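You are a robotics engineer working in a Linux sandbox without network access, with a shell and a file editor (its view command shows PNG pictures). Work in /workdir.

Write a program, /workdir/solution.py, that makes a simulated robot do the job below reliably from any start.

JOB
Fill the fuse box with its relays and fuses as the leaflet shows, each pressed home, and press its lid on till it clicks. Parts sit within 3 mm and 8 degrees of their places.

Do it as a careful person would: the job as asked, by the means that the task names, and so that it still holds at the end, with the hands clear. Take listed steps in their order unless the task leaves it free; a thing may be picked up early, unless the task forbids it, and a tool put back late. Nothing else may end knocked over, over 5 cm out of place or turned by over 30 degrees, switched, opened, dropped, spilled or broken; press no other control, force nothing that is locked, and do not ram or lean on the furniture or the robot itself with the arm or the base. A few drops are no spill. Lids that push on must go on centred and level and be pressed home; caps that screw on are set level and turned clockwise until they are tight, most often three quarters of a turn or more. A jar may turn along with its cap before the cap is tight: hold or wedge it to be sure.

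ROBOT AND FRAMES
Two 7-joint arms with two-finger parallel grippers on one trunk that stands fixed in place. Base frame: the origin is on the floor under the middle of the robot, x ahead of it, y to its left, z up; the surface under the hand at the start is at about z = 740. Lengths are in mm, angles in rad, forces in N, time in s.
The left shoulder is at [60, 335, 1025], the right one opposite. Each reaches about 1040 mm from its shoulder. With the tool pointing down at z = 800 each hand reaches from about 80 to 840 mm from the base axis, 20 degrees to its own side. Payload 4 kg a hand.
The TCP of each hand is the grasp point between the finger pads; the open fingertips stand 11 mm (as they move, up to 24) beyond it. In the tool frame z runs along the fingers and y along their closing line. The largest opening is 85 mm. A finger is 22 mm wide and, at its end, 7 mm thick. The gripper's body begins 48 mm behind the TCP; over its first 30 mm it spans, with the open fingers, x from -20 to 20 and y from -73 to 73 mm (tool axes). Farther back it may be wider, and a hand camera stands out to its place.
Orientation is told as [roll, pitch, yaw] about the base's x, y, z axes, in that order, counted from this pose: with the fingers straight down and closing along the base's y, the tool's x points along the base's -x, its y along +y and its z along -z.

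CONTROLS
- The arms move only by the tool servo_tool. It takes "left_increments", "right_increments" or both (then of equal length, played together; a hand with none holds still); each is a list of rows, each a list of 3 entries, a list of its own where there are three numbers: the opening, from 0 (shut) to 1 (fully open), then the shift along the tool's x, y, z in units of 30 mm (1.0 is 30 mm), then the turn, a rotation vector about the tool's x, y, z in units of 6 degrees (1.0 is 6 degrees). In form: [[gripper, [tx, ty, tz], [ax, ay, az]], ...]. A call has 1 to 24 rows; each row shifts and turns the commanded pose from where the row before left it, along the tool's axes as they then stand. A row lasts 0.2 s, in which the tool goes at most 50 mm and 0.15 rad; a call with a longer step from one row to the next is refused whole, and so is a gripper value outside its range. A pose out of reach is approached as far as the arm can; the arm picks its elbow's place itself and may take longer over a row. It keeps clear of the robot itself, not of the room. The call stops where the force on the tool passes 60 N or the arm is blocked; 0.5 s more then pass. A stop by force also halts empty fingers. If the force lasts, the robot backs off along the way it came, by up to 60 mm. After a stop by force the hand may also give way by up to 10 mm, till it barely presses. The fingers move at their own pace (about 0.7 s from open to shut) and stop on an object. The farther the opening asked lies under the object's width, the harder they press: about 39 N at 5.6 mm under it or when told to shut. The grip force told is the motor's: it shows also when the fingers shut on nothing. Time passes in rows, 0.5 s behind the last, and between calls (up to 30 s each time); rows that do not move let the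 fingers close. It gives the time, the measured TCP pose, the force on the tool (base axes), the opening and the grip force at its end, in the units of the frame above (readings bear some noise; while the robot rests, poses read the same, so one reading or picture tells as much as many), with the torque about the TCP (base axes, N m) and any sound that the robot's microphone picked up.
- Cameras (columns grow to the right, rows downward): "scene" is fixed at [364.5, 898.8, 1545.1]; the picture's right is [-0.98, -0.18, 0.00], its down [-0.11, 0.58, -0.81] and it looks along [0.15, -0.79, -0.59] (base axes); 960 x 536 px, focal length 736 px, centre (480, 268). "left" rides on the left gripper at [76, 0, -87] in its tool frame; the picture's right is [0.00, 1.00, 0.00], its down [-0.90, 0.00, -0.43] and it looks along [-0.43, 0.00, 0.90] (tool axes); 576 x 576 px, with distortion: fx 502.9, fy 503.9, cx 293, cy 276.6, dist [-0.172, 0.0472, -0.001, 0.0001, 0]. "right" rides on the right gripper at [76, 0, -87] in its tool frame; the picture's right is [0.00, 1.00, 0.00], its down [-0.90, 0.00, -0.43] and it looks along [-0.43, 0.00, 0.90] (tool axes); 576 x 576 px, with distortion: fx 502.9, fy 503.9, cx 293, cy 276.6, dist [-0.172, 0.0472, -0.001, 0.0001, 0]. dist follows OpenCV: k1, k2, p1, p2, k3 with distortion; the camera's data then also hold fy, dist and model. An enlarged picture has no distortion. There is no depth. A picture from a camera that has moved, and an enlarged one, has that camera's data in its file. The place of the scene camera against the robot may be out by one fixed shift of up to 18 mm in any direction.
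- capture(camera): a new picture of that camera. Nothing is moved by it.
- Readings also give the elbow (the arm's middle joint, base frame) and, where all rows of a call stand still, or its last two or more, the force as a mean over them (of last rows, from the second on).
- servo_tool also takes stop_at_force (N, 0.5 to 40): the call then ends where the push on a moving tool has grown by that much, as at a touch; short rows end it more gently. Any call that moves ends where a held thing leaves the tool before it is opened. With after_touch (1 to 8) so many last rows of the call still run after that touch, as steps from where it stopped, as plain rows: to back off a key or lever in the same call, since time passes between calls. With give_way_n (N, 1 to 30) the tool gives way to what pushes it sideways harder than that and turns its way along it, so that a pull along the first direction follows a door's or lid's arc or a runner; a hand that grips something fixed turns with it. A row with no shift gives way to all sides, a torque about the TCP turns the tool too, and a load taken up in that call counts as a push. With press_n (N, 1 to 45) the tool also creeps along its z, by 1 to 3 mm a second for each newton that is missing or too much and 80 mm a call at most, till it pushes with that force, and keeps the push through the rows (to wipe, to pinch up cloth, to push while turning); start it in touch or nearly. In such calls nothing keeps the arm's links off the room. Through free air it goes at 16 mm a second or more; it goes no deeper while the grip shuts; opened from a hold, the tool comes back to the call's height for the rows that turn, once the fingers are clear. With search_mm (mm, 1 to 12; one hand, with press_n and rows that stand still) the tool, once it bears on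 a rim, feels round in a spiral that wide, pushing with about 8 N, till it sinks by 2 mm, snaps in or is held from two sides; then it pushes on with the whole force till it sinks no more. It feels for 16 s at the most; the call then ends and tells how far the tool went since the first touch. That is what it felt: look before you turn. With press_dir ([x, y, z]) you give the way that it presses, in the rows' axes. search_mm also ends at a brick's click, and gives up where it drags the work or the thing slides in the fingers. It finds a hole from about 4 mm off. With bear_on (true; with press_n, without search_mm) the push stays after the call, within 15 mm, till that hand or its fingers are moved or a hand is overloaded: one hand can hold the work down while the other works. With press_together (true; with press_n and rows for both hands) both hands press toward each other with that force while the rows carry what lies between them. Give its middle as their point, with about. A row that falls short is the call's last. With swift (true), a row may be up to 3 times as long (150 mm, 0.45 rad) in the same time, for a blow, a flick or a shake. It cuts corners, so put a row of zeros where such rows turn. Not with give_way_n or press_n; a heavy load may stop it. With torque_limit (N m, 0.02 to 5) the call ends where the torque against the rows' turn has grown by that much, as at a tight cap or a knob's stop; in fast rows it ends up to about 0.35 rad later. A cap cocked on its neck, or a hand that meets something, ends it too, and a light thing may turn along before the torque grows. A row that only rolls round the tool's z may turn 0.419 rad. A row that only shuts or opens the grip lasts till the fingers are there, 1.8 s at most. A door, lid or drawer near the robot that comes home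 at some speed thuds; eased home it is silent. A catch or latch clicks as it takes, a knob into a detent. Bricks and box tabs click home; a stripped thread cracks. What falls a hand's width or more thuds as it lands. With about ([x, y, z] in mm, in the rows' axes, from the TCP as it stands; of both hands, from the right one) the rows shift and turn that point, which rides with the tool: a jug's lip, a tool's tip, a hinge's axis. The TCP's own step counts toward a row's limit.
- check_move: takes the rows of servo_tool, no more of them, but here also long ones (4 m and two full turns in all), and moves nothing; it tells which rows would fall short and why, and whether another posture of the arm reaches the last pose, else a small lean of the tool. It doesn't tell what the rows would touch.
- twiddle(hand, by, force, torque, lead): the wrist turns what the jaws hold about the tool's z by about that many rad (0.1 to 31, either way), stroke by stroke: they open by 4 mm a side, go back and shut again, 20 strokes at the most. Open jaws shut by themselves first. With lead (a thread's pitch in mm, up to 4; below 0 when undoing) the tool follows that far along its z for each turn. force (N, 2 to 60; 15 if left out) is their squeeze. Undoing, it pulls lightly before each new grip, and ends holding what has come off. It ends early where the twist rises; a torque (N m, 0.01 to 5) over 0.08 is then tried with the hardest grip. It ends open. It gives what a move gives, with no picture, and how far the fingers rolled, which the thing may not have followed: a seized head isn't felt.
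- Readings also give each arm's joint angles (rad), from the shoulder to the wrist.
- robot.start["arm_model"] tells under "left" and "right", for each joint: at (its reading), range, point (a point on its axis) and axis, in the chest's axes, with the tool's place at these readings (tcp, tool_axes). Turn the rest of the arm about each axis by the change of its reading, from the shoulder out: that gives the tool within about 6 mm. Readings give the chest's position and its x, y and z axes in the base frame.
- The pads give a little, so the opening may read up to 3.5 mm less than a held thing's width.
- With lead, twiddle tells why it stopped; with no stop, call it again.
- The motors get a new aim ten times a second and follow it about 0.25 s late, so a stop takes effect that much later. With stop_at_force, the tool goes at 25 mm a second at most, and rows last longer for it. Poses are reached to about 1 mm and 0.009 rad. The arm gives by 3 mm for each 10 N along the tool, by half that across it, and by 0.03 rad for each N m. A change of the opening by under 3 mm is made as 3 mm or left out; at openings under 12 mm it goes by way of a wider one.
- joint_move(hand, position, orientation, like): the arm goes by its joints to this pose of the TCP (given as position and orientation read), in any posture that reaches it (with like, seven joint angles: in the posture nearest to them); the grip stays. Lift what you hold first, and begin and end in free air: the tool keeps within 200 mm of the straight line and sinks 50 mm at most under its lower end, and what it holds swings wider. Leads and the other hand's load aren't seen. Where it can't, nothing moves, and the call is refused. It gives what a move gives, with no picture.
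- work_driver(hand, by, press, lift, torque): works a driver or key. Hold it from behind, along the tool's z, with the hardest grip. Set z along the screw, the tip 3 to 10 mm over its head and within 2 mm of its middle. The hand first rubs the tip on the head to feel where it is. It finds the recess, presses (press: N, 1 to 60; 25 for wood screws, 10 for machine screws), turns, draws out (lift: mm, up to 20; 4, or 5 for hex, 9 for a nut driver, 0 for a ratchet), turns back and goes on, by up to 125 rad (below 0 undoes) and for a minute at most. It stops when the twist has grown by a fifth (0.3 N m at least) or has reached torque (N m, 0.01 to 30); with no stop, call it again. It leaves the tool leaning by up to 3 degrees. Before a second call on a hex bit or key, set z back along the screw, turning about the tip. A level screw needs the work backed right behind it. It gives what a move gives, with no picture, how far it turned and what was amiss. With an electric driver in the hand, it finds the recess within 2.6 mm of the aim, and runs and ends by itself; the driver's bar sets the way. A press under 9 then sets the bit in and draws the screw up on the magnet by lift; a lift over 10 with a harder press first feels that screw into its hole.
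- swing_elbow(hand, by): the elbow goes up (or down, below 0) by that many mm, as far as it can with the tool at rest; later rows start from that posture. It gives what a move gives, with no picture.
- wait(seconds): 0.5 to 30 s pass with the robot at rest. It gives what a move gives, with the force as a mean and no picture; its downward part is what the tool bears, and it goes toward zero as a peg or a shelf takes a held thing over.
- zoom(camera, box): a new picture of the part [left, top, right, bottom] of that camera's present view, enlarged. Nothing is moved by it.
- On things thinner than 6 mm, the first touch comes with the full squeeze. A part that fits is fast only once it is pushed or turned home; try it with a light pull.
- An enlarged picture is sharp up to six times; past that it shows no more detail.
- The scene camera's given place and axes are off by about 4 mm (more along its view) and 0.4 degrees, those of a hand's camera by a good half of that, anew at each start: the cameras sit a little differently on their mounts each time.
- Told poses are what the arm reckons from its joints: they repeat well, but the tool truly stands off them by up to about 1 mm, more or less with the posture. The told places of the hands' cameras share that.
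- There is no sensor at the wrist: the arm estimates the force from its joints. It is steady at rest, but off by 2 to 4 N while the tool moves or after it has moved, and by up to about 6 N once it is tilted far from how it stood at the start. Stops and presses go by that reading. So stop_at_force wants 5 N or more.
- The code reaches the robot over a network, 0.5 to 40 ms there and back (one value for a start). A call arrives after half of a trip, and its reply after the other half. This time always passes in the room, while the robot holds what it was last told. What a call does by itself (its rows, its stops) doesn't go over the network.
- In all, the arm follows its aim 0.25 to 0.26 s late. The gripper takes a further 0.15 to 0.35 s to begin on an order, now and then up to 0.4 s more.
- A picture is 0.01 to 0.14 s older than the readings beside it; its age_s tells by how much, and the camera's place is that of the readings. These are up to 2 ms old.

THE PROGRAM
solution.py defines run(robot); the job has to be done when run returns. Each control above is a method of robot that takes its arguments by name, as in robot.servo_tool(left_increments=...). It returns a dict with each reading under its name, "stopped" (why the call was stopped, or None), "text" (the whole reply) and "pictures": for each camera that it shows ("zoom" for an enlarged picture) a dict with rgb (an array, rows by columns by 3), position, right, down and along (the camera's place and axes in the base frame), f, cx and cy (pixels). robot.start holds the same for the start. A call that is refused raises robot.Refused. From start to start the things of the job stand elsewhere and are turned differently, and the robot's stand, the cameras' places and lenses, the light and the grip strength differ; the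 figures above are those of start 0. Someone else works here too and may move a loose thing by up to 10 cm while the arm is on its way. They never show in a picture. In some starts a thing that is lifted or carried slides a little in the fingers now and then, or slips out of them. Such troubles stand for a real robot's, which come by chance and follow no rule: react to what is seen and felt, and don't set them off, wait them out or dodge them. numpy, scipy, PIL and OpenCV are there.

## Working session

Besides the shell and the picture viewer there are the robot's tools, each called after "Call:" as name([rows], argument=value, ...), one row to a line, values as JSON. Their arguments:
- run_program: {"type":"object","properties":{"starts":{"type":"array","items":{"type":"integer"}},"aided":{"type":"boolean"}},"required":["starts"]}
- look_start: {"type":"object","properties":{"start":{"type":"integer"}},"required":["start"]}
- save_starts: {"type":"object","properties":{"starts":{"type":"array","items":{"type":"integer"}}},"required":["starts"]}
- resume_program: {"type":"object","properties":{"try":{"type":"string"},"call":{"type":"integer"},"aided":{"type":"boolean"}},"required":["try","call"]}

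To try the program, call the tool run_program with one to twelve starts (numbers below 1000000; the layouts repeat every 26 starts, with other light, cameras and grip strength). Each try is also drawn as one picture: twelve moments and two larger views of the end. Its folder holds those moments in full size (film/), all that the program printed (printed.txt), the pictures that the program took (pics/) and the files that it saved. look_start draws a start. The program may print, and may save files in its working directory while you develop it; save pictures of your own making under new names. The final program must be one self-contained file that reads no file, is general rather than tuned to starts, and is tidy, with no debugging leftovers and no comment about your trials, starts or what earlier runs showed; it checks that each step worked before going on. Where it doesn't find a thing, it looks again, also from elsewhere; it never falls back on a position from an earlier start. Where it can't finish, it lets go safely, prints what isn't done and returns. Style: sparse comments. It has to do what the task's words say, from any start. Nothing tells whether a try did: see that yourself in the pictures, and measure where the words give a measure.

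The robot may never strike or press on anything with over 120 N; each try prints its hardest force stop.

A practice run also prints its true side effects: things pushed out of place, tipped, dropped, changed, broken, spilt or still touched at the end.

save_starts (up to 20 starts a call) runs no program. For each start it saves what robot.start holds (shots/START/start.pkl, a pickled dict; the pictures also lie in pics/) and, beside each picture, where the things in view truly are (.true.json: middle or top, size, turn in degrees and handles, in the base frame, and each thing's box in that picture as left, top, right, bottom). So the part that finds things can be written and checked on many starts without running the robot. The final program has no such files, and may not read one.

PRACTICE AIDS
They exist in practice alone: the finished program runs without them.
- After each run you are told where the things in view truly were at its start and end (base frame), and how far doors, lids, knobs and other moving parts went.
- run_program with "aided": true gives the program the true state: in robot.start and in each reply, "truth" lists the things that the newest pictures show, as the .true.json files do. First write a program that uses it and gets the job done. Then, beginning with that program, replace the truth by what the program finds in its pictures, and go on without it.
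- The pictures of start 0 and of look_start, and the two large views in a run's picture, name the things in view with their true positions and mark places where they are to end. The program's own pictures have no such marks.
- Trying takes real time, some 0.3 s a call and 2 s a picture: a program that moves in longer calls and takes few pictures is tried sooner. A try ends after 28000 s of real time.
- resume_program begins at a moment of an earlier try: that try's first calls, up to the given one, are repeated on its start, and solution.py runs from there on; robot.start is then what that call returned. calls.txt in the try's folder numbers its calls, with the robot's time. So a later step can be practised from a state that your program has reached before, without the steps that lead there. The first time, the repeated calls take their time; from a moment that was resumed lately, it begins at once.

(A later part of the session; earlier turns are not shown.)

```bash
cd /workdir; cat src/g_plan.py
```

```text
# ---------------------------------------------------------------- holds and plans

HOVER = 45.0
NEVER = 1e3
DEPTHS = np.array([1.3, 2.1, 2.8, 3.6, 4.4, 5.5, 7, 8.2, 10, 12.5, 16, 20])


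@dataclass(eq=False)
class Hold:
    """The tool's pose in a part's frame, the width between the pads and how big a patch they bite on."""
    tool: Pose
    width: float
    bite: np.ndarray

    def __getitem__(self, which):
        return Hold(self.tool[which], self.width, self.bite[which])

    def opening(self, spare):
        return max(self.width + 2 * spare, 12.5)

    def hand(self, spare):
        """The room that the hand takes up while it closes from so far off."""
        pairs = zip(fingers(self.width), fingers(self.opening(spare)))
        return [block(*np.c_[c.min(0), c.max(0)]) for c in (np.vstack([a.corners(), b.corners()]) for a, b in pairs)] + HAND_BODY


def hold_of(kind, tools):
    """Holds from tool poses that all close along the same axis of the part."""
    shape = LID_HANDLE if kind is LID else kind.blocks[0]
    axis = np.abs(tools.R[0, :, 1]).argmax()
    flat = np.delete(np.arange(3), axis)
    face = np.zeros((25 * 25, 3))
    face[:, flat] = np.mgrid[-1:1:25j, -1:1:25j].reshape(2, -1).T * shape.half[flat]
    width = 2 * shape.half[axis]
    x, _, z = np.moveaxis((shape.pose(face) - tools.p[:, None]) @ tools.R, -1, 0)
    x, z = np.abs(x) - 6.5, z - tip_reach(width) + 4.5
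    within_pad = 4.5 - np.hypot(x.clip(0), z.clip(0)) - np.maximum(x, z).clip(None, 0)
    return Hold(tools, width, 2 * np.minimum(within_pad, (shape.half - np.abs(face))[:, flat].min(1)).max(1).clip(0.1))


def settled(kind, tool):
    """The hold once the pads lie flat on the part."""
    axis = np.eye(3)[np.abs(tool.R[:2, 1]).argmax()]
    tool = tool.turned(swing(tool.R[:, 1], axis * np.sign(axis @ tool.R[:, 1])), np.zeros(3))
    return hold_of(kind, (tool + -axis * (axis @ tool.p))[None])[0]


def holds_at(kind, axis, grips):
    """Holds from pairs of approach and place of the fingertips, each with the camera on either side."""
    shape = LID_HANDLE if kind is LID else kind.blocks[0]
    way, tip = np.array(grips * 2).transpose(1, 0, 2)
    R = frame(way, np.cross(np.eye(3)[axis], way) * np.repeat([[1], [-1]], len(grips), 0))
    return hold_of(kind, Pose(shape.pose(tip) - way * tip_reach(2 * shape.half[axis]), R))


@cache
def picking_holds(kind):
    half, result = LID_HANDLE.half if kind is LID else kind.half, []
    for axis in (0,) if kind is LID else (0, 1):
        grips = []
        for way in spin(np.eye(3)[axis], np.arange(0, 360, 15)) @ -Z:
            side = np.cross(np.eye(3)[axis], way)
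            deep, wide = np.abs(way) @ half, np.abs(side) @ half
            depths = DEPTHS[DEPTHS < 2 * deep + 1]
            shifts = [0] + [s * (11 + wide - cover) for s in (-1, 1) for cover in (4, 5.5, 7, 9, 11, 14, 18) if cover < 11 + wide]
            grips += [(way, way * (depth - deep) + side * shift) for depth in depths for shift in shifts[:1 if kind is LID else None]]
        holds = holds_at(kind, axis, grips)
        result.append(holds[holds.bite > 1])
    return result


@cache
def taking_holds(kind):
    """The few holds that a hand takes a part over with: by the head, or clear of the head from the side."""
    half, result = kind.half, []
    deep = min(0.8 * half[2], 10)
    for axis in (0, 1):
        side = np.eye(3)[1 - axis]
        grips = [(way, Z * (half[2] - depth)) for way in spin(np.eye(3)[axis], [0, -14, 14, -26, 26]) @ -Z
                 for depth in (deep, 0.78 * deep, 0.58 * deep)]
        grips += [(way, way * reach + Z * (half[2] - deep - 13)) for way in (side, -side)
                  for reach in (-min(2, 0.4 * half @ side), half @ side)]
        result.append(holds_at(kind, axis, grips))
    return result


def rough_holds(arm, part):
    """Grips on corners or pins, good enough to lift a part out of a tight spot."""
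    sideways, found = unit(np.cross(part.pose.p - arm.shoulder, Z)), {}
    for lean, yaw in itertools.product((0, 12, 24, 36), range(0, 360, 10)):
        R = part.pose.R.T @ spin(sideways, lean) @ spin(Z, yaw) @ DOWN
        if effort(arm, part.pose @ Pose([0, 0, 0], R).back(35)) >= NEVER:
            continue
        x, y, z = (part.kind.skin @ R).T
        shift, tip = (g.reshape(-1, 1) for g in np.meshgrid(np.arange(-12, 13, 2), z.min() + DEPTHS[DEPTHS < np.ptp(z) + 1]))
        inside = np.minimum(11 - np.abs(x - shift), tip - z)
        sides = np.array([-y, y])[:, None]
        ends, touching = (np.where(inside > margin, sides, -99).max(-1) for margin in (-2, 1))
        contact = (inside > 1) & (sides > touching[..., None] - 0.7)
        starts, stops = (np.array([np.where(contact, sense * u, -99).max(-1) for u in (x, z)]) for sense in (-1, 1))
        skew = np.linalg.norm(np.clip(-starts - stops[:, ::-1], 0, None).max(1), axis=0) / touching.sum(0).clip(1)
        bite = np.minimum(1.5 * np.where(contact, inside, 0).max(-1).min(0), 6)
        bite /= np.sqrt(1 + (skew / 0.25) ** 2 + ((ends - touching).sum(0) / 3) ** 2)
        for k in np.flatnonzero((bite > 1) & (touching.min(0) > 0)):
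            width = 2 * np.ceil(ends[:, k].sum() / 2)
            place = [shift[k, 0], (ends[1, k] - ends[0, k]) / 2, tip[k, 0] - tip_reach(width)]
            found.setdefault(width, []).append((R @ place, R, bite[k]))
    return [Hold(Pose(p, R), width, np.array(bite)) for width, (p, R, bite) in ((w, zip(*rows)) for w, rows in found.items())]


def crowding(room):
    return np.where(room < 0.7, NEVER, 0.35 * np.clip(3 - room, 0, None))


def effort(arm, tools):
    strain = arm.strain(tools.p, tools.R)
    return np.where(strain > 0.9, NEVER, 2 * strain ** 2)


def passing_cost(giving, taking):
    """Per pair of holds: the cost of both hands meeting on the part."""
    first, second = np.mgrid[:len(giving.bite), :len(taking.bite)].reshape(2, -1)
    relative = giving.tool[first].inverse() @ taking.tool[second]
    apart = np.degrees(np.arccos(relative.R[:, 2, 2].clip(-1, 1)))
    room = np.full(len(apart), -1.0)
    some = np.flatnonzero((apart > 55) & (apart < 140))
    for rows in np.array_split(some, len(some) // 2000 + 1):
        room[rows] = gap(giving.hand(3.5), taking.hand(3.5), relative[rows])
    return (1 + crowding(room) + ((apart - 90) / 70) ** 2 + 6 / taking.bite[second] ** 2).reshape(len(giving.bite), -1)


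@cache
def passing_table(kind):
    return np.block([[passing_cost(a, b) for b in taking_holds(kind)] for a in taking_holds(kind)])


@dataclass
class Pick:
    cost: float
    arm: Arm = None
    hold: Hold = None
    spare: float = 0.0
    rough: bool = False

    def __lt__(self, other):
        return self.cost < other.cost


class Planner:
    """Weighs the ways of getting a part from where it lies to its seat; a hand-over costs about 1."""
    GRADES = ((5.5, 4, 0), (3.5, 2, 0.5), (2, 0.7, 2))
    DETOUR = 6.0

    def __init__(self, scene, arms, part):
        self.scene, self.arms, self.part = scene, arms, part
        self.takers = [] if part.kind is LID else taking_holds(part.kind)
        self.onward = {arm: np.concatenate([self.seating_cost(arm, holds) for holds in self.takers] + [[]]) for arm in arms}
        for _ in range(3 if self.takers else 0):
            for arm, other in (arms, arms[::-1]):
                self.onward[arm] = np.minimum(self.onward[arm], (passing_table(part.kind) + self.onward[other]).min(1))

    def other(self, arm):
        return self.arms[arm is self.arms[0]]

    def seating_cost(self, arm, holds):
        kind, tools = self.part.kind, self.scene.seat(self.part) @ holds.tool
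        tilt = angle(tools.R[..., 2], -Z)
        off_centre = np.abs((holds.tool.inverse() @ Pose(Z * kind.half[2])).p[:, 0])
        cost = (np.maximum(effort(arm, tools), effort(arm, tools + Z * HOVER)) + (tilt / 30) ** 2 + (off_centre / 7) ** 2
                + 12 / holds.bite ** 2 + 1.5 * (kind in (LARGE, SMALL) and holds.width > 10) + NEVER * (tilt > 32))
        some = cost < NEVER
        if some.any():
            cost[some] += crowding(self.scene.room(tools[some], holds.hand(3), 0, self.part))
        return cost

    def passing_options(self, arm, holds):
        costs = np.hstack([passing_cost(holds, takers) for takers in self.takers] + [np.zeros((len(holds.bite), 0))])
        return costs + self.onward[self.other(arm)]

    def next_hold(self, arm, hold, like=None):
        """The cost of handing the part over and the other hand's hold for it, if given, turned much like this."""
        costs = self.passing_options(arm, hold[None])[0]
        takers = [holds[k] for holds in self.takers for k in range(len(holds.bite))]
        if not takers:
            return NEVER, None
        k = np.argmin(costs + [0 if like is None else degrees_between(take.tool.R, like) / 200 for take in takers])
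        return costs[k], takers[k]

    def picking_cost(self, arm, holds, extra, limit):
        """The holds that cost less than the limit to pick the part up with, cheapest first, and their spare openings."""
        tools = self.part.pose @ holds.tool
        tilt = angle(tools.R[..., 2], -Z)
        cost = (np.maximum(effort(arm, tools), effort(arm, tools + 30 * way_out(tools))) + 0.8 * (tilt / 45) ** 2
                + 9 / holds.bite ** 2 + NEVER * (tilt > 50) + extra(arm, tools))
        some = cost < limit
        holds, tools, grades = holds[some], tools[some], []
        for spare, margin, price in self.GRADES:
            room = np.min([self.scene.room(tools + rise * way_out(tools), holds.hand(spare), margin, self.part) for rise in (0, 12)], 0)
            grades.append(np.where(room < -0.8, NEVER, price + 0.3 * np.clip(1.2 - room, 0, None) ** 2))
        cost = cost[some] + np.min(grades, 0)
        order = np.argsort(cost)[:np.sum(cost < limit)]
        return holds[order], cost[order], np.array(self.GRADES)[np.argmin(grades, 0)[order], 0]

    def pick(self, extra=lambda arm, tools: 0, detour=DETOUR):
        best = Pick(NEVER)
        for arm, holds in itertools.product(self.arms, picking_holds(self.part.kind)):
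            holds, cost, spare = self.picking_cost(arm, holds, extra, best.cost)
            for first in range(0, len(cost), 100):
                if cost[first] < best.cost:
                    rows = np.s_[first:first + 100]
                    total = cost[rows] + np.minimum(self.seating_cost(arm, holds[rows]),
                                                    self.passing_options(arm, holds[rows]).min(1, initial=detour))
                    k = first + total.argmin()
                    best = min(best, Pick(total.min(), arm, holds[k], spare[k]))
        for arm in self.arms if best.cost > detour + 2 and self.takers else ():
            for holds in rough_holds(arm, self.part):
                holds, cost, spare = self.picking_cost(arm, holds, extra, best.cost - detour - 1)
                if len(cost):
                    best = Pick(cost[0] + detour + 1, arm, holds[0], spare[0], True)
        return best


def way_out(tools):
    """Upward, as nearly as the pads allow."""
    closing = tools.R[..., 1]
    return unit(Z - closing * closing[..., 2:])
```

```bash
cd /workdir; cat src/h_job.py
```

```text
# ---------------------------------------------------------------- the job

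CRUISE = BOX_TOP + 85
# Survey views: place in the kit's frame, azimuth, incline and distance.
SURVEY = {"right": [(0, 0, 0, 18.5, 190), (-90, -100, 0, 20, 350), (70, -80, 0, 28, 350), (30, -250, 0, 15, 340),
                    (0, 0, -90, 18.5, 190), (60, -140, 180, 3, 350), (60, 90, 180, 3, 340), (40, 70, 90, 25, 330),
                    (-90, 100, 90, 28, 340), (0, 0, 90, 30, 200)],
          "left": [(-110, 240, 0, 22, 350), (70, 250, 0, 30, 350), (0, 30, -30, 42, 270), (70, 290, 180, 5, 330),
                   (-70, 210, 180, 18, 330), (60, 230, -80, 25, 330), (-100, 220, -80, 25, 330), (0, 30, -90, 30, 290),
                   (0, 30, -60, 30, 240)]}


def between_pads(tool, guess, slack):
    """A cost for poses of a held part that the pads would not allow."""
    closing = tool.R[:, 1]

    def penalty(p, R):
        misses = np.array([np.degrees(np.arccos(np.abs(closing @ R)[:, :2].max(1).clip(0, 1))) / 1.5,
                           (p - tool.p) @ closing / slack, np.linalg.norm(p - guess.p, axis=1) / 3])
        return 0.01 * np.sum(misses ** 2 / (1 + np.abs(misses)), 0)
    return penalty


class Job:
    def __init__(self, robot):
        self.rig = Rig(robot)
        self.arms = (self.rig.left, self.rig.right)
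        self.scene = None
        self.holder = self.load = self.hold = None
        self.rough = False

    def other(self, arm):
        return self.arms[arm is self.arms[0]]

    # ---- moving

    def shapes(self, arm):
        shapes = fingers(max(arm.width, arm.opening)) + HAND_BODY
        if arm is self.holder:
            corners = np.vstack([b.corners() for b in self.load.blocks(self.hold.tool.inverse())])
            shapes.append(block(*np.c_[corners.min(0), corners.max(0)]))
        return shapes

    def room(self, arm, tools):
        other, shapes = self.other(arm), self.shapes(arm)
        room = gap(self.shapes(other), shapes, other.pose.inverse() @ tools)
        return np.minimum(room, self.scene.room(tools, shapes, 0, self.load)) if self.scene else room

    def travel(self, arm, goal, settle=0):
        """Takes the hand to a pose by the first of several ways that is clear."""
        def raised(pose):
            return arm.within_reach(pose + Z * max(CRUISE - pose.p[2], 0))

        for _ in range(3):
            start, near = arm.aim, np.linalg.norm(goal.p - arm.aim.p) < 150
            aside = Pose([420, 200 * arm.side, 960], goal.R)
            ways = [[], [start.back(40), goal.back(40)]] * bool(near) + [[raised(start), raised(goal)],
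                                                                    [raised(start.back(60)), aside, raised(goal.back(60))]]
            rooms = [self.room(arm, stack([start] + arm.route(way + [goal], 12))) for way in ways]
            way = ways[np.argmax([min(room.min() + 1 - min(room[0], room[-1], 14), 0) for room in rooms])]
            if arm.move(*way, goal, settle=settle):
                return
            DEBUG("   travel stopped", arm.name, self.rig.state["stopped"], goal.p, arm.pose.p, np.array(arm.posture(goal.p, goal.R)), arm.read("joint angles"))
            self.check_load()
            if self.rig.state["stopped"]:
                arm.move(arm.within_reach(arm.aim.back(25) + Z * 25))
            elif self.change_posture(arm, goal):
                continue
        raise Trouble(f"the {arm.name} hand does not get there")

    def change_posture(self, arm, goal):
        """Goes by the joints to a pose over the goal, where a straight way runs into a joint's limit."""
        above = arm.within_reach(Pose([min(goal.p[0], 520), goal.p[1], 960], goal.R))
        arm.move(arm.within_reach(Pose([min(arm.aim.p[0], 520), arm.aim.p[1], 960], arm.aim.R)))
        return arm.swing_to(above)

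    def park(self, arm):
        if np.linalg.norm(arm.aim.p[:2] - [380, 400 * arm.side]) > 5:
            self.travel(arm, Pose([380, 400 * arm.side, 930], spin(Z, -90 * arm.side) @ DOWN))

    def check_load(self):
        """Follows the held part, and tells when it has gone from the fingers."""
        if self.holder:
            part = self.load
            part.pose = self.holder.pose @ self.hold.tool.inverse()
            if not self.grips(self.holder, self.hold, self.rough):
                self.holder = self.load = None
                raise Lost(part)

    @staticmethod
    def grips(arm, hold, rough=False):
        return arm.width > 1 and (rough or -4.5 < arm.width - hold.width < 1.5)

    # ---- looking

    def look_from(self, arm, place, azimuth, incline, distance, rolls=(0, 45, -45, 90, -90, 180)):
        poses = stack([view_pose(place, azimuth, incline, distance, roll) for roll in rolls])
        cost = effort(arm, poses) + np.abs(rolls) / 400 + NEVER * (self.room(arm, poses) < 20)
        if cost.min() >= NEVER:
            return []
        try:
            self.travel(arm, poses[cost.argmin()], settle=2)
        except Trouble:
            return []
        return [arm.look()]

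    def find_box(self):
        arm = self.rig.right
        self.park(self.rig.left)
        for place in (None, (620, -150), (620, 50), (620, -350), (480, -150)):
            for view in self.look_from(arm, np.r_[place, BOX_TOP], 0, 18, 360) if place else [arm.look()]:
                below = view.on_level(view.centre * [1, 0.8], BOX_TOP) if place else [620, -150, BOX_TOP]
                likeness, box = match_box(view, Pose(below), 200, range(-12, 13, 3))
                DEBUG("box", likeness, box.p)
                if likeness > 0.4:
                    return box
        raise Trouble("the fuse box is not in sight")

    def tour(self, kit):
        views = []
        for arm in self.arms[::-1]:
            self.park(self.other(arm))
            for k, (x, y, *way) in enumerate(SURVEY[arm.name]):
                rolled = {"rolls": (90, -90, -135)} if arm is self.rig.left and k == 8 else {}
                views += self.look_from(arm, kit([x, y, -14]), *way, **rolled)
        return views

    def survey(self):
        kit = self.find_box()
        views = self.tour(kit)
        self.scene = scene = Scene(calibrate(views, kit))
        scene.balance(scene.read(views[::3]))
        readings = scene.read(views)
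        scene.find_leaflet(readings)
        scene.find_lid(readings)
        scene.locate(scene.read(views), scene.parts)

    def search(self, part):
        """Looks for a part about the place where it was last, then everywhere."""
        scene, place = self.scene, np.r_[part.pose.p[:2], BOX_TOP - 30] if part.pose else None
        part.pose, part.lead = None, 0
        if place is not None:
            arm = min(self.arms, key=lambda arm: np.linalg.norm(place - arm.shoulder))
            self.park(self.other(arm))
            home = np.degrees(np.arctan2(*(place - arm.shoulder)[1::-1]))
            views = [view for way in ((home, 35, 330), (home + 70, 28, 330), (home + 180, 8, 330), (home - 70, 28, 330), (home, 12, 280))
                     for view in self.look_from(arm, place, *way)]
            x, y, _ = scene.kit.inverse()(place)
            scene.find(views, part, (max(x - 135, -350), x + 135), (y - 135, y + 135))
        if not part.pose:
            scene.find(self.tour(scene.kit), part)
        DEBUG("  search", part, part.pose and part.pose.p, part.match)
        if not part.pose:
            raise Trouble(f"the {part} is not in sight")

    def close_looks(self, arm, part, final, way):
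        """Two enlarged pictures of the part from different sides, ending near the pose that the hand is to take."""
        centre, arm.opening = part.pose.p, 85
        orbits = [(0, 0)] + list(itertools.product(range(0, 360, 45), (22, 42)))
        poses = stack([(final + way * rise).turned(spin(final.R @ spin(Z, azimuth) @ X, degrees), centre)
                       for rise in (40, 65, 100) for azimuth, degrees in orbits])
        eyes = (poses @ CAMERA).p
        screens = [shape for shape, _ in self.scene.scenery(part)] + self.scene.others(part) + self.held_by(arm)
        screens = [shape for shape in screens if shape.distance(centre) < 90]
        points = part.pose(part.kind.skin[::9])
        cost = (effort(arm, poses) + 3 * crowding(self.room(arm, poses) / 5) + np.linalg.norm(poses.p - final.p, axis=1) / 250
                + degrees_between(poses.R, final.R) / 100 + (angle(eyes - centre, Z) / 70) ** 4
                + [3 * hidden(eye, points, screens, 1.5).mean() for eye in eyes])
        rays = eyes - centre
        pairs = cost[:, None] + 1.3 * cost + 3 * (1 - angle(rays[:, None], rays) / 45).clip(0)
        if pairs.min() >= NEVER:
            raise Trouble(f"there is no close view of the {part}")
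        views = []
        for k in np.unravel_index(pairs.argmin(), pairs.shape):
            self.travel(arm, poses[k], settle=2)
            views.append(arm.look(centre, part.kind.radius * 1.3 + part.kind.pin_length + 8))
        return views

    def held_by(self, looker):
        return [shape.at(self.holder.pose) for shape in self.holder.hand()] if self.holder not in (None, looker) else []

    def study(self, arm, part, final):
        """Measures a lying part from close by."""
        scene = self.scene
        readings = scene.read(self.close_looks(arm, part, final, way_out(final)), part)
        penalty = partial(scene.unrest, part.kind)
        pose, match, lead = scene.refine(readings, part, part.pose, penalty, drops=(0, 3))
        SHOW("study", readings, part, part.pose, pose, match, lead)
        if match < 0.45:
            other, _ = scene.fit(readings, part, part.pose.p)
            if other:
                pose, match, lead = max((pose, match, lead), scene.refine(readings, part, other, penalty), key=lambda r: r[1])
                SHOW("restudy", readings, part, part.pose, pose, match, lead)
        if match < 0.3:
            raise Lost(part)
        part.pose, part.match, part.lead = pose, match, lead

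    def study_load(self, final):
        """The free hand measures the part that the other one holds."""
        part, looker = self.load, self.other(self.holder)
        views = self.close_looks(looker, part, final, -final.R[:, 2])
        self.check_load()
        readings = self.scene.read(views, part, self.held_by(looker))
        pose, match, lead = self.scene.refine(readings, part, part.pose, between_pads(self.holder.pose, part.pose, 1.2), 1.5)
        SHOW("held", readings, part, part.pose, pose, match, lead)
        if match < 0.2:
            self.rough = True
            raise Trouble(f"the {part} does not sit in the fingers as it should")
        part.pose, part.lead = pose, lead
        self.hold = settled(part.kind, pose.inverse() @ self.holder.pose)

    # ---- handling

    def pick_up(self, part, tries):
        planner = Planner(self.scene, self.arms, part)
        shunned = partial(self.shunned, tries)
        pick = planner.pick(shunned)
        for _ in range(3):
            if not pick.arm:
                raise Stuck(f"there is no room to take the {part}")
            arm, planned = pick.arm, part.pose @ pick.hold.tool
            self.park(self.other(arm))
            self.study(arm, part, planned)
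            pick = planner.pick(lambda hand, tools: shunned(hand, tools) + (hand is not arm)
                                + degrees_between(tools.R, planned.R) / 200)
            if pick.arm is arm and degrees_between((part.pose @ pick.hold.tool).R, planned.R) < 50:
                break
        if not pick.arm:
            raise Stuck(f"there is no room to take the {part}")
        arm, final = pick.arm, part.pose @ pick.hold.tool
        DEBUG("  pick", arm.name, round(pick.cost, 1), "rough" * pick.rough, "w", pick.hold.width, "bite", pick.hold.bite.round(1), "spare", pick.spare, "tilt", angle(final.R[:, 2], -Z).round())
        tries.append((arm, final))
        self.park(self.other(arm))
        self.grasp(arm, part, final, way_out(final), pick.hold, pick.spare, pick.rough)
        if not arm.move(arm.aim + 18 * way_out(final), step=4, stop_at_force=25):
            self.check_load()
            self.release(way_out(final))
            raise Trouble(f"the {part} does not come free")
        arm.move(arm.within_reach(arm.aim + Z * 35))
        self.check_load()

    @staticmethod
    def shunned(tries, arm, tools):
        """A cost for holds like those that have failed."""
        return sum(1.5 * (hand is arm) * np.exp(-(degrees_between(tools.R, pose.R) / 20) ** 2 - np.sum((tools.p - pose.p) ** 2, 1) / 16)
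                   for hand, pose in tries)

    def grasp(self, arm, part, final, way, hold, spare, rough=False):
        """Closes a hand on the part; where it does not grip, the hand draws back."""
        arm.opening = hold.opening(spare)
        self.travel(arm, final + 28 * way)
        arm.grip(arm.opening)
        arm.move(final + 8 * way, final, step=5, settle=1, stop_at_force=8)
        short = np.linalg.norm(arm.pose.p - final.p)
        force = arm.read("ft_force")
        if short < 1.5 + 0.2 * hold.bite:
            reached = arm.pose
            arm.grip(0)
            DEBUG("   grasp", "short", round(short, 1), "F", force, arm.read("ft_force"), "width", arm.width, "of", hold.width)
            if self.grips(arm, hold, rough):
                tool = part.pose.inverse() @ reached
                self.holder, self.load, self.rough = arm, part, rough
                self.hold = Hold(tool, hold.width, hold.bite) if rough else settled(part.kind, tool)
                return
            arm.grip(hold.opening(spare))
        DEBUG("   grasp failed", "short", round(short, 1), "F", force, self.rig.state["stopped"])
        arm.move(arm.within_reach(final + 35 * way))
        raise Trouble(f"the fingers did not close on the {part}")

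    def release(self, way, spare=3.5):
        arm, self.holder, self.load = self.holder, None, None
        arm.grip(self.hold.opening(spare))
        arm.move(arm.aim + 15 * way, arm.within_reach(arm.aim + 45 * way), step=15)

    def meeting(self, taker, take):
        """Where the part is to be for both hands to get at it."""
        giver, a, b = self.holder, self.hold.tool.R[:, 2], take.R[:, 2]
        upright = frame(-Z, -giver.side * Y) @ frame(a + b, a - b).T
        x, z, yaw, pitch, lean = np.array(list(itertools.product((410, 460), (835, 870, 910), range(-40, 41, 20), (-15, 0, 15, 30),
                                                                 (-15, 0, 15))), float).T
        poses = Pose(np.c_[x, 0 * x, z], spin(Z, yaw) @ spin(Y, -pitch) @ spin(X, lean) @ upright)
        cost = (x + z) / 200 + (yaw / 60) ** 2 + (pitch / 40) ** 2 + (lean / 40) ** 2
        for arm, tools in ((giver, poses @ self.hold.tool), (taker, poses @ take), (taker, poses @ take.back(50))):
            cost += 2 * effort(arm, tools) + crowding(self.scene.room(tools, fingers(60) + HAND_BODY, 0, self.load) / 10)
        if cost.min() >= NEVER:
            self.rough = True
            raise Trouble("the hands cannot meet")
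        return poses[cost.argmin()]

    def present(self, take):
        """Shows the part to the free hand, which comes at it from the side given."""
        looker = self.other(self.holder)
        goal = self.meeting(looker, take) @ self.hold.tool
        if np.linalg.norm(goal.p - self.holder.aim.p) > 1 or degrees_between(goal.R, self.holder.aim.R) > 1:
            looker.move(looker.aim.back(60)) if np.linalg.norm(looker.aim.p - goal.p) < 150 else None
            if np.linalg.norm(goal.p - self.holder.aim.p) > 100 or degrees_between(goal.R, self.holder.aim.R) > 45:
                self.park(looker)
            self.travel(self.holder, goal)
        self.check_load()
        self.study_load(self.load.pose @ take)

    def hand_over(self, planner):
        giver, taker, part = self.holder, self.other(self.holder), self.load
        cost, take = planner.next_hold(giver, self.hold)
        for _ in range(3):
            self.present(take.tool)
            cost, take = planner.next_hold(giver, self.hold, part.pose.R.T @ taker.pose.R)
            final = part.pose @ take.tool
            if cost > planner.DETOUR:
                return
            if effort(taker, final) < 1 and degrees_between(final.R, taker.pose.R) < 70:
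                break
        DEBUG("  hand over to", taker.name, round(cost, 1), "w", take.width, "bite", take.bite.round(1), "giver bite", self.hold.bite.round(1))
        given = self.hold
        spare = next(s for s in (6, 4.5, 3.5) if s == 3.5 or gap(given.hand(0), take.hand(s), (given.tool.inverse() @ take.tool)[None]) > 1.5)
        self.grasp(taker, part, final, -final.R[:, 2], take, spare)
        giver.grip(given.opening(3.5))
        giver.move(giver.aim.back(15), giver.aim.back(60), step=15)
        self.check_load()

    def put_down(self):
        """Lays the part on a free spot of the table that both hands reach."""
        arm, part, scene = self.holder, self.load, self.scene
        self.park(self.other(arm))
        self.check_load()
        up = part.pose.R[:, np.abs(part.pose.R[2]).argmax()]
        level = swing(up * np.sign(up[2]), Z)
        level = np.eye(3) if self.rough or angle(level @ arm.pose.R[:, 2], -Z) > 40 else level
        level = swing(arm.pose.R[:, 2], -Z) if angle(level @ arm.pose.R[:, 2], -Z) > 51 else level
        x, y, yaw = np.array(list(itertools.product(range(340, 461, 20), range(-160, 161, 20), range(0, 360, 30))), float).T
        R = spin(Z, yaw) @ level @ part.pose.R
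        lowest = min((part.kind.skin @ R[0, 2]).min(), min((b.corners() @ R[0, 2]).min() for b in
                                                           (f.at(self.hold.tool) for f in fingers(arm.width))))
        poses = Pose(np.c_[x, y, 0 * x + scene.kit.p[2] + TABLE_LEVEL - lowest], R)
        apart = np.min([shape.distance(poses.p) for shape in scene.others(part) + [BOARD.at(scene.kit)]], 0)
        tools = poses @ self.hold.tool
        cost = (effort(arm, tools) + (75 - apart).clip(0) / 10 + np.hypot(x - 420, y - 40) / 300
                + 0.5 * R[:, 1, 2] + degrees_between(tools.R, arm.pose.R) / 400)
        goal = tools[cost.argmin()]
        DEBUG("  put down", goal.p, apart[cost.argmin()].round())
        self.travel(arm, goal + Z * 25)
        self.check_load()
        arm.move(goal + Z * 0.5, step=3, stop_at_force=6)
        self.check_load()
        self.release(Z, 6)
        part.lead = 0

    def measure_box(self, arm):
        scene = self.scene
        screens = [shape.grown(1) for part in scene.parts + [scene.lid] if part.pose for shape in part.blocks()]
        view = arm.look()
        box, share = fit_edges([view], MARK_EDGES, scene.box, [1.2, 1.2, 0.8, 0.002, 0.002, 0.008], (2, 1.4, 0.9), screens)
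        DEBUG("   box", (scene.kit.inverse() @ box).p, turn_of(scene.kit.R.T @ box.R) * 1e3, round(share, 2))
        if share > 0.12:
            scene.box = box

    def check_hold(self):
        """Whether the holding hand's own camera sees the part where it should be."""
        arm, part = self.holder, self.load
        readings = self.scene.read([arm.look(part.pose.p, part.kind.radius * 1.3 + part.kind.pin_length)], part)
        pose, match, lead = self.scene.refine(readings, part, part.pose, between_pads(arm.pose, part.pose, 0.4), turns=np.eye(3)[None])
        SHOW("own", readings, part, part.pose, pose, match, lead)

    def insert(self):
        arm, part, scene = self.holder, self.load, self.scene
        kind = part.kind
        self.park(self.other(arm))
        self.travel(arm, scene.seat(part) @ self.hold.tool + Z * HOVER, settle=2)
        self.check_load()
        self.measure_box(arm)
        self.check_hold()
        home, travel = scene.seat(part) @ self.hold.tool, kind.pin_length + kind.sunk
        down = {"press_dir": (home.R.T @ -Z).tolist()}
        arm.move(home + Z * (travel + 4), step=10, settle=1)
        self.rig.heard = False
        arm.move(home, step=1.5, stop_at_force=8)
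        height = arm.pose.p[2] - home.p[2]
        DEBUG("   touch", round(height, 1), "of", travel, arm.read("ft_force"), (arm.pose.p - home.p)[:2])
        if height > travel - 2 and not self.rig.heard:
            self.rig.play({arm: [arm.aim] * 2}, press_n=12, search_mm=4, **down)
            arm.aim = arm.pose
            height = arm.pose.p[2] - home.p[2]
            DEBUG("   search", round(height, 1), arm.read("ft_force"), (arm.pose.p - home.p)[:2], self.rig.state["stopped"])
        self.check_load()
        if height < travel - 2 or self.rig.heard:
            arm.move(arm.aim + Z * -(height + 20), step=2, stop_at_force=32)
            DEBUG("   push", round(arm.pose.p[2] - home.p[2], 1), arm.read("ft_force"), self.rig.heard, self.rig.state["stopped"])
        if self.rig.heard:
            self.release(Z, 3)
            part.pose, part.seated = scene.seat(part), True
            return
        arm.move(arm.within_reach(home + Z * HOVER), step=8)
        self.check_load()
        self.rough = True
        raise Trouble(f"the {part} did not go in")

    def advance(self, part, tries):
        """Takes the next step with a part."""
        if not self.holder:
            return self.pick_up(part, tries)
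        planner = Planner(self.scene, self.arms, part)
        costs = [planner.DETOUR, planner.seating_cost(self.holder, self.hold[None])[0], planner.next_hold(self.holder, self.hold)[0]]
        step = 0 if self.rough else np.argmin(costs)
        DEBUG("  costs", np.round(costs, 1))
        (self.put_down, self.insert, partial(self.hand_over, planner))[step]()

    def install(self, part):
        tries, lost = [], not part.pose
        for _ in range(24):
            try:
                if lost:
                    lost = False
                    self.search(part)
                self.advance(part, tries)
            except Stuck as trouble:
                DEBUG("  STUCK", trouble)
                return
            except Trouble as trouble:
                DEBUG("  TROUBLE", repr(trouble), self.rig.state["time"])
                lost = isinstance(trouble, Lost) or not part.pose
            if part.seated:
                return

    def fill(self):
        scene = self.scene
        for kind in (CUBE, SLIM, LARGE, SMALL):
            todo = [part for part in scene.parts if part.kind is kind]
            while todo:
                costs = []
                for part in todo:
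                    costs.append(Planner(scene, self.arms, part).pick().cost if part.pose else 50)
                    if costs[-1] < 4.5:
                        break
                part = todo.pop(np.argmin(costs))
                DEBUG(part, part.pose and part.pose.p, "t", self.rig.state["time"])
                self.install(part)
                if self.holder:
                    self.put_down()


def run(robot):
    job = Job(robot)
    job.survey()
    job.fill()
    for arm in job.arms:
        job.park(arm)
    left = [str(part) for part in job.scene.parts if not part.seated]
    if left:
        print("Not done:", ", ".join(left))
```

```bash
cd /workdir; ls runs | tail -8; head -c 9000 runs/019_start1/debug.txt; cat dev/stub.py dev/snap.py dev/all.sh
```

```text
018_start20
018_start21
018_start23
018_start24
019_start0
019_start1
019_start4
019_start9
box 0.7392004132270813 [650. -89. 784.]
calibration [649.49 -90.41 784.1 ] [0.01 0.   2.29] [('l', array([-1.29, -0.21, -1.65,  3.47, -1.68, -4.19])), ('r', array([-1.61, -0.05,  2.77, -2.42,  0.45, -1.6 ]))] [0.17 0.24 0.38 0.27 0.23 0.29 0.78 0.29 0.22 0.13 0.26 0.15 0.15 0.1  0.71 0.19 0.24 0.44 0.35]
cube relay [('black', [796.0, 8.0, 754.0], 0.67), ('black', [793.0, 93.0, 754.0], 0.77), ('black', [778.0, 275.0, 758.0], 0.08), ('dark green', [779.0, 219.0, 758.0], 0.69), ('dark green', [648.0, 196.0, 779.0], -0.11), ('grey', [778.0, 275.0, 758.0], 0.45), ('grey', [793.0, 93.0, 754.0], 0.5)]
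slim relay [('blue', [753.0, -51.0, 755.0], 0.62), ('blue', [496.0, 188.0, 753.0], -0.2), ('brown', [655.0, 116.0, 777.0], 0.86), ('brown', None, 0.0)]
large fuse [('orange', [542.0, 216.0, 751.0], 0.65), ('orange', [655.0, 116.0, 778.0], -0.05), ('red', [683.0, 286.0, 745.0], 0.85), ('red', [644.0, 38.0, 752.0], -0.25), ('green', [654.0, 196.0, 775.0], 0.63), ('green', None, 0.0)]
small fuse [('red', [645.0, 37.0, 751.0], 0.62), ('red', [553.0, 161.0, 751.0], 0.53), ('red', [589.0, -14.0, 790.0], -0.04), ('blue', [531.0, 146.0, 743.0], 0.54), ('blue', [498.0, 187.0, 743.0], 0.68), ('blue', [589.0, -42.0, 790.0], -0.02), ('yellow', [528.0, -10.0, 743.0], 0.76), ('yellow', None, 0.0), ('white', [516.0, 123.0, 742.0], 0.61), ('white', [591.0, -90.0, 790.0], -0.0), ('purple', [630.0, 279.0, 743.0], 0.67), ('purple', [589.0, -140.0, 790.0], -0.08)]
black cube relay [793.42  93.43 753.75] t 73.4
   #0 study shift [ 0.5  -0.9   0.51] turn [0.08 0.13 0.07] flip 0 match 0.71 lead 0.006
  pick right 3.0  w 28.0 bite 9.3 spare 5.5 tilt 30.0
   grasp short 0.5 F [-1.5, 1.5, 2.3] [-1.4, 1.3, 2.3] width 28.1 of 28.0
  costs [   6.  1013.9    2.1]
   #1 held shift [ 0.2  -0.24 -0.69] turn [-0.36  2.77 -0.83] flip 0 match 0.73 lead 0.025
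  hand over to left 2.1 w 28.0 bite 6.6 giver bite 9.4
   grasp short 2.1 F [1.1, -0.7, 0.4] [0.2, -0.3, 0.9] width 28.1 of 28.0
  costs [6.  0.9 2.6]
   travel stopped left stopped in row 4 (left hand): the held thing left the tool; the commanded pose is now the measured one [692.53 -17.9  869.01] [525.9   1.4 867.6] [705.94  77.79  -2.11] [0.459, 0.759, 0.164, 1.452, -0.695, 1.033, -1.569]
  TROUBLE Lost(Part(kind=Kind(name='cube relay', half=array([14. , 14. , 12.5]), pin_length=11, pins=((8, 0, array([0., 1., 0.]), 6.3), (0, 8.4, array([1., 0., 0.]), 6.3), (0, -8.4, array([1., 0., 0.]), 6.3), (-8, 0, array([1., 0., 0.]), 6.3)), sunk=0.0, mark=(-11.2, 0, 2.7, 23), trim='metal'), colour='black', place=(43.2, 66), pose=Pose(p=array([522.2 , -10.48, 842.35]), R=array([[ 0.99, -0.05,  0.15],
       [ 0.02,  0.98,  0.2 ],
       [-0.15, -0.2 ,  0.97]])), match=0.7135863304138184, lead=0.024717351140040464, seated=False)) 150.5
cube relay [('black', [406.0, 24.0, 754.0], 0.74), ('black', [623.0, -61.0, 797.0], -0.17)]
  search black cube relay [406.39  24.05 753.86] 0.7433514726704674
   #2 study shift [-0.29  0.83 -0.3 ] turn [ 0.11 -1.57  0.32] flip 0 match 0.83 lead 0.031
  pick left 1.6  w 28.0 bite 10.4 spare 5.5 tilt 1.0
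   grasp short 1.5 F [0.5, -0.2, 1.1] [0.4, 0.0, 1.3] width 28.1 of 28.0
  costs [   6.  2020.8    1.5]
   #3 held shift [ 1.28 -1.2  -0.43] turn [ 0.32  0.26 -0.44] flip 0 match 0.73 lead 0.076
  hand over to right 1.5 w 28.0 bite 10.4 giver bite 10.4
   grasp short 1.8 F [1.8, -0.5, 4.1] [2.6, -0.2, 3.7] width 28.4 of 28.0
  costs [6.  0.4 2.5]
   box [ 0.21 -0.62  0.1 ] [ 0.1  -0.04 -1.98] 0.35
   #4 own shift [-0.05 -0.11  0.73] turn [1.07 0.71 0.11] flip 0 match 0.74 lead 0.100
   touch 11.9 of 11.0 [-0.5, -0.3, 4.8] [-0.53  1.72]
   search 5.4 [-1.0, 2.8, 5.3] [-0.93 -0.18] stopped in row 2 (right hand): it sank and bears again, or is held from two sides; the commanded pose is now the measured one
   push -0.6 [-11.2, -5.7, 28.0] True None
dark green cube relay [779.26 219.22 757.76] t 259.7
   #5 study shift [-0.67  0.01 -0.41] turn [1.89 0.57 1.59] flip 0 match 0.85 lead 0.028
  pick left 3.6  w 28.0 bite 5.2 spare 5.5 tilt 7.0
   grasp short 2.5 F [1.6, 0.1, 0.7] [1.5, 0.2, 1.0] width 28.1 of 28.0
  costs [   6.  2006.2    3.2]
   #6 held shift [ 1.17  0.63 -0.07] turn [ 0.21  2.67 -0.06] flip 0 match 0.82 lead 0.035
  hand over to right 3.2 w 28.0 bite 11.7 giver bite 2.9
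   grasp short 1.9 F [0.2, -1.4, 3.4] [-1.8, -1.3, 2.4] width 28.1 of 28.0
  costs [   6.  1020.3    2.2]
   #7 held shift [0.05 0.71 0.75] turn [-0.04  1.24  0.44] flip 0 match 0.89 lead 0.053
  hand over to left 2.2 w 28.0 bite 8.3 giver bite 11.4
   grasp failed short 3.5 F [1.1, -1.1, 0.4] None
  TROUBLE Trouble('the fingers did not close on the dark green cube relay') 335.5
  costs [   6.  1020.8    2.2]
   #8 held shift [-0.02  0.7   0.11] turn [0.48 0.29 0.75] flip 0 match 0.90 lead 0.069
  hand over to left 2.2 w 28.0 bite 8.3 giver bite 11.2
   grasp failed short 4.1 F [1.8, -0.9, 0.7] None
  TROUBLE Trouble('the fingers did not close on the dark green cube relay') 362.6
  costs [   6.  1020.9    2.2]
   #9 held shift [0.37 0.27 0.13] turn [ 0.4  -0.31  0.66] flip 0 match 0.88 lead 0.076
  hand over to left 2.2 w 28.0 bite 8.3 giver bite 10.9
   grasp failed short 4.1 F [1.2, -1.0, 0.5] None
  TROUBLE Trouble('the fingers did not close on the dark green cube relay') 389.3
  costs [   6.  1020.5    2.2]
   #10 held shift [-0.18  0.32 -0.06] turn [0.19 0.23 0.7 ] flip 0 match 0.90 lead 0.081
  hand over to left 2.2 w 28.0 bite 8.3 giver bite 11.1
   grasp failed short 4.2 F [0.2, -0.8, 0.4] None
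  TROUBLE Trouble('the fingers did not close on the dark green cube relay') 416.2
  costs [   6.  1020.7    2.2]
   #11 held shift [-0.16  0.44  0.1 ] turn [0.4  0.25 0.79] flip 0 match 0.92 lead 0.082
  hand over to left 2.2 w 28.0 bite 8.3 giver bite 10.9
   grasp failed short 3.9 F [1.6, -1.1, 0.7] None
  TROUBLE Trouble('the fingers did not close on the dark green cube relay') 443.1
  costs [   6.  1021.     2.2]
   #12 held shift [ 0.14  0.6  -0.18] turn [ 0.65 -0.18  0.49] flip 0 match 0.90 lead 0.082
  hand over to left 2.2 w 28.0 bite 8.3 giver bite 11.2
   grasp failed short 4.5 F [1.1, -2.2, -0.1] None
  TROUBLE Trouble('the fingers did not close on the dark green cube relay') 469.9
  costs [   6.  1020.8    2.2]
   #13 held shift [-0.13  0.47 -0.09] turn [0.1  0.13 0.49] flip 0 match 0.89 lead 0.083
  hand over to left 2.2 w 28.0 bite 8.3 giver bite 11.5
   grasp failed short 3.3 F [1.6, -0.3, 0.2] None
  TROUBLE Trouble('the fingers did not close on the dark green cube relay') 496.5
  costs [   6.  1020.9    2.2]
   #14 held shift [0.04 0.52 0.2 ] turn [ 0.32 -0.5   0.52] flip 0 match 0.87 lead 0.076
  hand over to left 2.2 w 28.0 bite 8.3 giver bite 10.9
   grasp failed short 4.2 F [1.6, -0.9, 0.3] None
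  TROUBLE Trouble('the fingers did not close on the dark green cube relay') 523.2
  costs [   6.  1020.7    2.2]
   #15 held shift [ 0.35 -0.07 -0.03] turn [0.45 0.69 0.35] flip 0 match 0.91 lead 0.079
  hand over to left 2.2 w 28.0 bite 8.3 giver bite 11.1
   grasp failed short 3.3 F [1.6, -1.5, 1.8] None
  TROUBLE Trouble('the fingers did not close on the dark green cube relay') 550.2
  costs [   6.  1020.7    2.2]
   #16 held shift [-0.3   0.08  0.17] turn [-0.43 -0.78  0.38] flip 0 match 0.88 lead 0.078
  hand over to left 2.2 w 28.0 bite 8.3 giver bite 10.6
   grasp failed short 4.2 F [2.0, -1.2, -0.4] None
  TROUBLE Trouble('the fingers did not close on the dark green cube relay') 577.3
  costs [   6.  1020.6    2.2]
   #17 held shift [0.03 0.32 0.15] turn [0.36 0.58 0.58] flip 0 match 0.88 lead 0.076
  hand over to left 2.2 w 28.0 bite 8.3 giver bite 10.5
   grasp failed short 4.6 F [1.4, -0.7, 0.3] None
  TROUBLE Trouble('the fingers did not close on the dark green cube relay') 605.8
  costs [   6.  1020.9    2.2]
   #18 held shift [ 0.01  0.44 -0.06] turn [0.31 0.04 0.76] flip 0 match 0.87 lead 0.080
  hand over to left 2.2 w 28.0 bite 8.3 giver bite 10.6
   grasp failed short 4.6 F [0.6, -0.9, 0.2] None
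  TROUBLE Trouble('the fingers did not close on the dark green cube relay') 632.6
  costs [   6.  1020.9    2.2]
   #19 held shift [0.03 0.51 0.  ] turn [ 0.56 -0.09  0.53] flip 0 match 0.88 lead 0.080
  hand over to left 2.2 w 28.0 bite 8.3 giver bite 10.6
   grasp failed short 4.7 F [0.0, -1.2, 0.3] None
  TROUBLE Trouble('the fingers did not close on the dark green cube relay') 659.3
  costs [   6.  1020.8    2.2]
   #20 held shift [-0.14  0.72 -0.11] turn [0.52 0.53 0.82] flip 0 match 0.89 lead 0.079
  hand over to left 2.2 w 28.0 bite 8.3 giver bite 10.9
   grasp failed short 4.4 F [1.7, 0.4, 0.6] None
  TROUBLE Trouble('the fingers did not close on the dark green cube relay') 685.7
  costs [   6.  1021.2    2.2]
   #21 held shift [0.4  0.25 0.19] turn [-0.43 -0.97  0.61] flip 0 match 0.89 lead 0.079
  hand over to left 2.2 w 28.0 bite 8.3 giver bite 10.4
   grasp failed short 4.7 F [1.6, -1.4, -0.2] None
  TROUBLE Trouble('the fingers did not close on the dark green cube relay') 712.5
  costs [   6__name__='x'; exec(open('/workdir/dev/q1.py').read())
import traceback
class Stub:
    Refused=KeyError
    def __init__(s):
        s.P={'left':Pose([523,147,1015],DOWN),'right':Pose([471,-270,1007],DOWN)}; s.W={'left':85,'right':85}; s.t=0; s.want=0; s.A={n:FakeArm(n) for n in s.P}; s.q={'left':2.49,'right':2.32}; s.start=s.state(); s.pics=0
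    def state(s,**k):
        d={'time':round(s.t,1),'stopped':None,**k}
        for n,P in s.P.items(): d.update({n+'_position':P.p,n+'_orientation':Rotation.from_matrix(P.R@DOWN).as_euler('xyz'),n+'_width':s.W[n],n+'_ft_force':[0,0,0],n+'_joint angles':[0]*6+[s.q[n]]})
        return d
    def servo_tool(s,**k):
        for n in s.P:
            for g,t,r in k.get(n+'_increments',[]):
                assert np.linalg.norm(t)*30<50 and np.linalg.norm(r)*np.radians(6)<.15
                P=s.P[n]=s.P[n]@Pose(np.array(t)*30,turn(np.array(r)*np.radians(6))); s.t+=.2
                sp,b,ro=s.A[n].posture(P.p,P.R); q=s.A[n].side*ro; s.q[n]=q+2*np.pi*np.round((s.q[n]-q)/2/np.pi)
                if sp>730 or abs(s.q[n])>3.2 or b>120: print('   !! limit',n,P.p,round(sp),round(b),round(s.q[n],2)); s.q[n]=q
                s.W[n]=g*85 if g else (s.W[n] if s.W[n]==s.want.get(n) else s.want[n])
        s.t+=.5
        return s.state(heard='snap' if k.get('stop_at_force',0)>30 else None)
Arm.look=lambda self,*a: setattr(self.rig.robot,'pics',self.rig.robot.pics+1)
Scene.read=lambda *a,**k: []
Scene.refine=lambda self,r,part,guess,*a,**k:(guess,1,1)
SHOW=lambda *a:0
Job.measure_box=lambda *a:0
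_g=Job.grasp
def grasp(self,arm,part,final,way,hold,*a): self.rig.robot.want[arm.name]=hold.width-1; return _g(self,arm,part,final,way,hold,*a)
Job.grasp=grasp
_D=DEBUG
if len(sys.argv)>2: DEBUG=lambda *a: _D(*a) if any(w in str(a[0]) for w in('TROUBLE','STUCK','travel')) else 0
for s in map(int,sys.argv[1:]):
    rb=Stub(); rb.want={}; job=Job(rb); job.scene=fastscene(s)[0]; t=time.time()
    try: job.park(job.rig.left); job.fill()
    except Exception: traceback.print_exc()
    print(s,'robot time',round(rb.t),'pics',rb.pics,'cpu',round(time.time()-t),[str(p) for p in job.scene.parts if not p.seated],flush=True)
exec(open('/workdir/dev/lib.py').read())
def snaps(run): return pickle.load(open(f'/workdir/runs/{run}/snaps.pkl','rb'))
up=lambda P:P and Pose(*P)
_SC={}
def restore(run,sn):
    files=sorted(glob.glob(f'/workdir/runs/{run}/pics/*_zoom.png'),key=lambda f:int(f.split('/')[-1].split('_')[0]))
    arms={n:FakeArm(n) for n in('left','right')}
    for n,(m,c) in sn['arms'].items(): arms[n].mount_error,arms[n].cast=m,c
    vs=[mkview(dict(m,rgb=cv2.imread(files[m['n']])[...,::-1].copy(),tag=''),arms) for m in sn['views']]
    if run not in _SC: _SC.clear(); _SC[run]=Scene(up(sn['kit']))
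    sc=_SC[run]; sc.box=up(sn['box']); sc.leaflet=up(sn['leaflet'])
    for p,P in zip(sc.parts+[sc.lid],sn['poses']): p.pose=up(P)
    part=(sc.parts+[sc.lid])[sn['part']]; part.lead=sn['lead']
    return sc,part,vs
export OMP_NUM_THREADS=1 OPENBLAS_NUM_THREADS=1; (python $1 0 1 2 3 4 5 6 7 8 9 10 11 > /tmp/o1 2>&1 & python $1 12 13 14 15 16 17 18 19 20 21 23 24 > /tmp/o2 2>&1; wait); cat /tmp/o1 /tmp/o2 | sed 's/array//g;s/np.float64//g'
```

```bash
cd /workdir; ls runs/019_start0 | head; sed -n 1,6p runs/019_start0/calls.txt | cut -c1-300; for s in 0 4; do echo == $s; grep -n -m3 -B12 "travel stopped [a-z]* None" runs/019_start$s/debug.txt | cut -c1-220 | head -50; done
```

```text
calls.txt
crops0.jpg
crops1.jpg
crops2.jpg
crops3.jpg
debug.txt
film
film.png
pics
printed.txt
1 5.6 s servo_tool
2 8.5 s servo_tool
3 8.5 s zoom
4 11.2 s servo_tool
5 11.2 s zoom
6 13.7 s servo_tool
== 0
349-   #78 held shift [ 0.25 -0.18 -0.14] turn [ 1.93 -2.49  0.42] flip 0 match 0.91 lead 0.080
350-  costs [   6.  2016.5    6. ]
351-   #79 held shift [ 0.11 -0.21 -0.04] turn [ 2.08 -2.92  0.01] flip 180 match 0.94 lead 0.100
352-  hand over to left 4.2 w 19.1 bite 3.8 giver bite 3.2
353-   grasp failed short 2.9 F [-1.3, 1.7, 0.8] None
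354-  TROUBLE Trouble('the fingers did not close on the red small fuse') 1792.7
355-  costs [   6.  1015.9    4.2]
356-   #80 held shift [-0.61  0.38 -0.17] turn [ 2.12  7.6  -0.52] flip 180 match 0.82 lead 0.082
357-   #81 held shift [ 0.23  0.13 -0.39] turn [ 2.05 -0.98 -1.35] flip 180 match 0.81 lead 0.068
358-   #82 held shift [ 0.84 -0.24  1.06] turn [ 0.8  -7.86  1.32] flip 180 match 0.83 lead 0.094
359-  costs [   6.  2015.5    6.2]
360-  put down [338.08  -9.14 767.74] 80.0
361:   travel stopped right None [338.08  -9.14 792.74] [340.2  -8.9 795.9] [399.26  58.     0.08] [1.632, 0.845, 0.298, 2.091, -1.998, -0.682, -3.074]
362:   travel stopped right None [338.08  -9.14 792.74] [337.7  -9.8 809. ] [399.26  58.     0.08] [1.634, 0.838, 0.271, 2.056, -2.066, -0.775, -3.061]
363:   travel stopped right None [338.08  -9.14 792.74] [339.   -9.5 808.2] [399.26  58.     0.08] [1.621, 0.84, 0.258, 2.053, -2.058, -0.782, -3.067]
== 4
151-   grasp failed short 14.7 F [0.0, 2.1, 2.1] stopped in row 6 (right hand): the force on the tool changed by as much as was asked; the commanded pose now lies on the row's line, as far along as the tool got
152-  TROUBLE Trouble('the fingers did not close on the grey cube relay') 832.9
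153-  costs [   6.  2007.7    1.2]
154-   #34 held shift [-0.35  0.2   0.16] turn [ 0.24 -0.82  1.19] flip 0 match 0.59 lead 0.075
155-  hand over to right 1.2 w 28.0 bite 9.6 giver bite 16.3
156-   grasp short 1.0 F [1.1, 2.4, 2.7] [0.9, -0.3, 2.3] width 28.0 of 28.0
157-  costs [6.  0.1 2.4]
158-   box [-0.05 -0.43  0.2 ] [-0.29  0.26 -2.27] 0.11
159-   #35 own shift [ 0.13 -0.22  0.45] turn [1.01 3.32 0.83] flip 0 match 0.65 lead 0.100
160-   touch 7.3 of 11.0 [-5.0, 0.9, 4.4] [-1.47  0.43]
161-   push -1.3 [-12.2, -1.2, 31.9] True None
162-brown slim relay [650.26 -61.76 755.32] t 885.0
163:   travel stopped right None [645.96 -68.61 815.3 ] [626.9 -72.5 857.4] [651.34  70.29   2.09] [1.012, 1.37, 1.742, 1.292, 1.653, -1.662, -3.06]
164:   travel stopped right None [645.96 -68.61 815.3 ] [520.  -70.2 959.2] [651.34  70.29   2.09] [1.108, 1.307, 2.016, 1.358, 1.763, -2.047, -3.056]
165:   travel stopped right None [645.96 -68.61 815.3 ] [519.5 -69.7 959.3] [651.34  70.29   2.09] [1.107, 1.306, 2.014, 1.356, 1.763, -2.051, -3.063]
```

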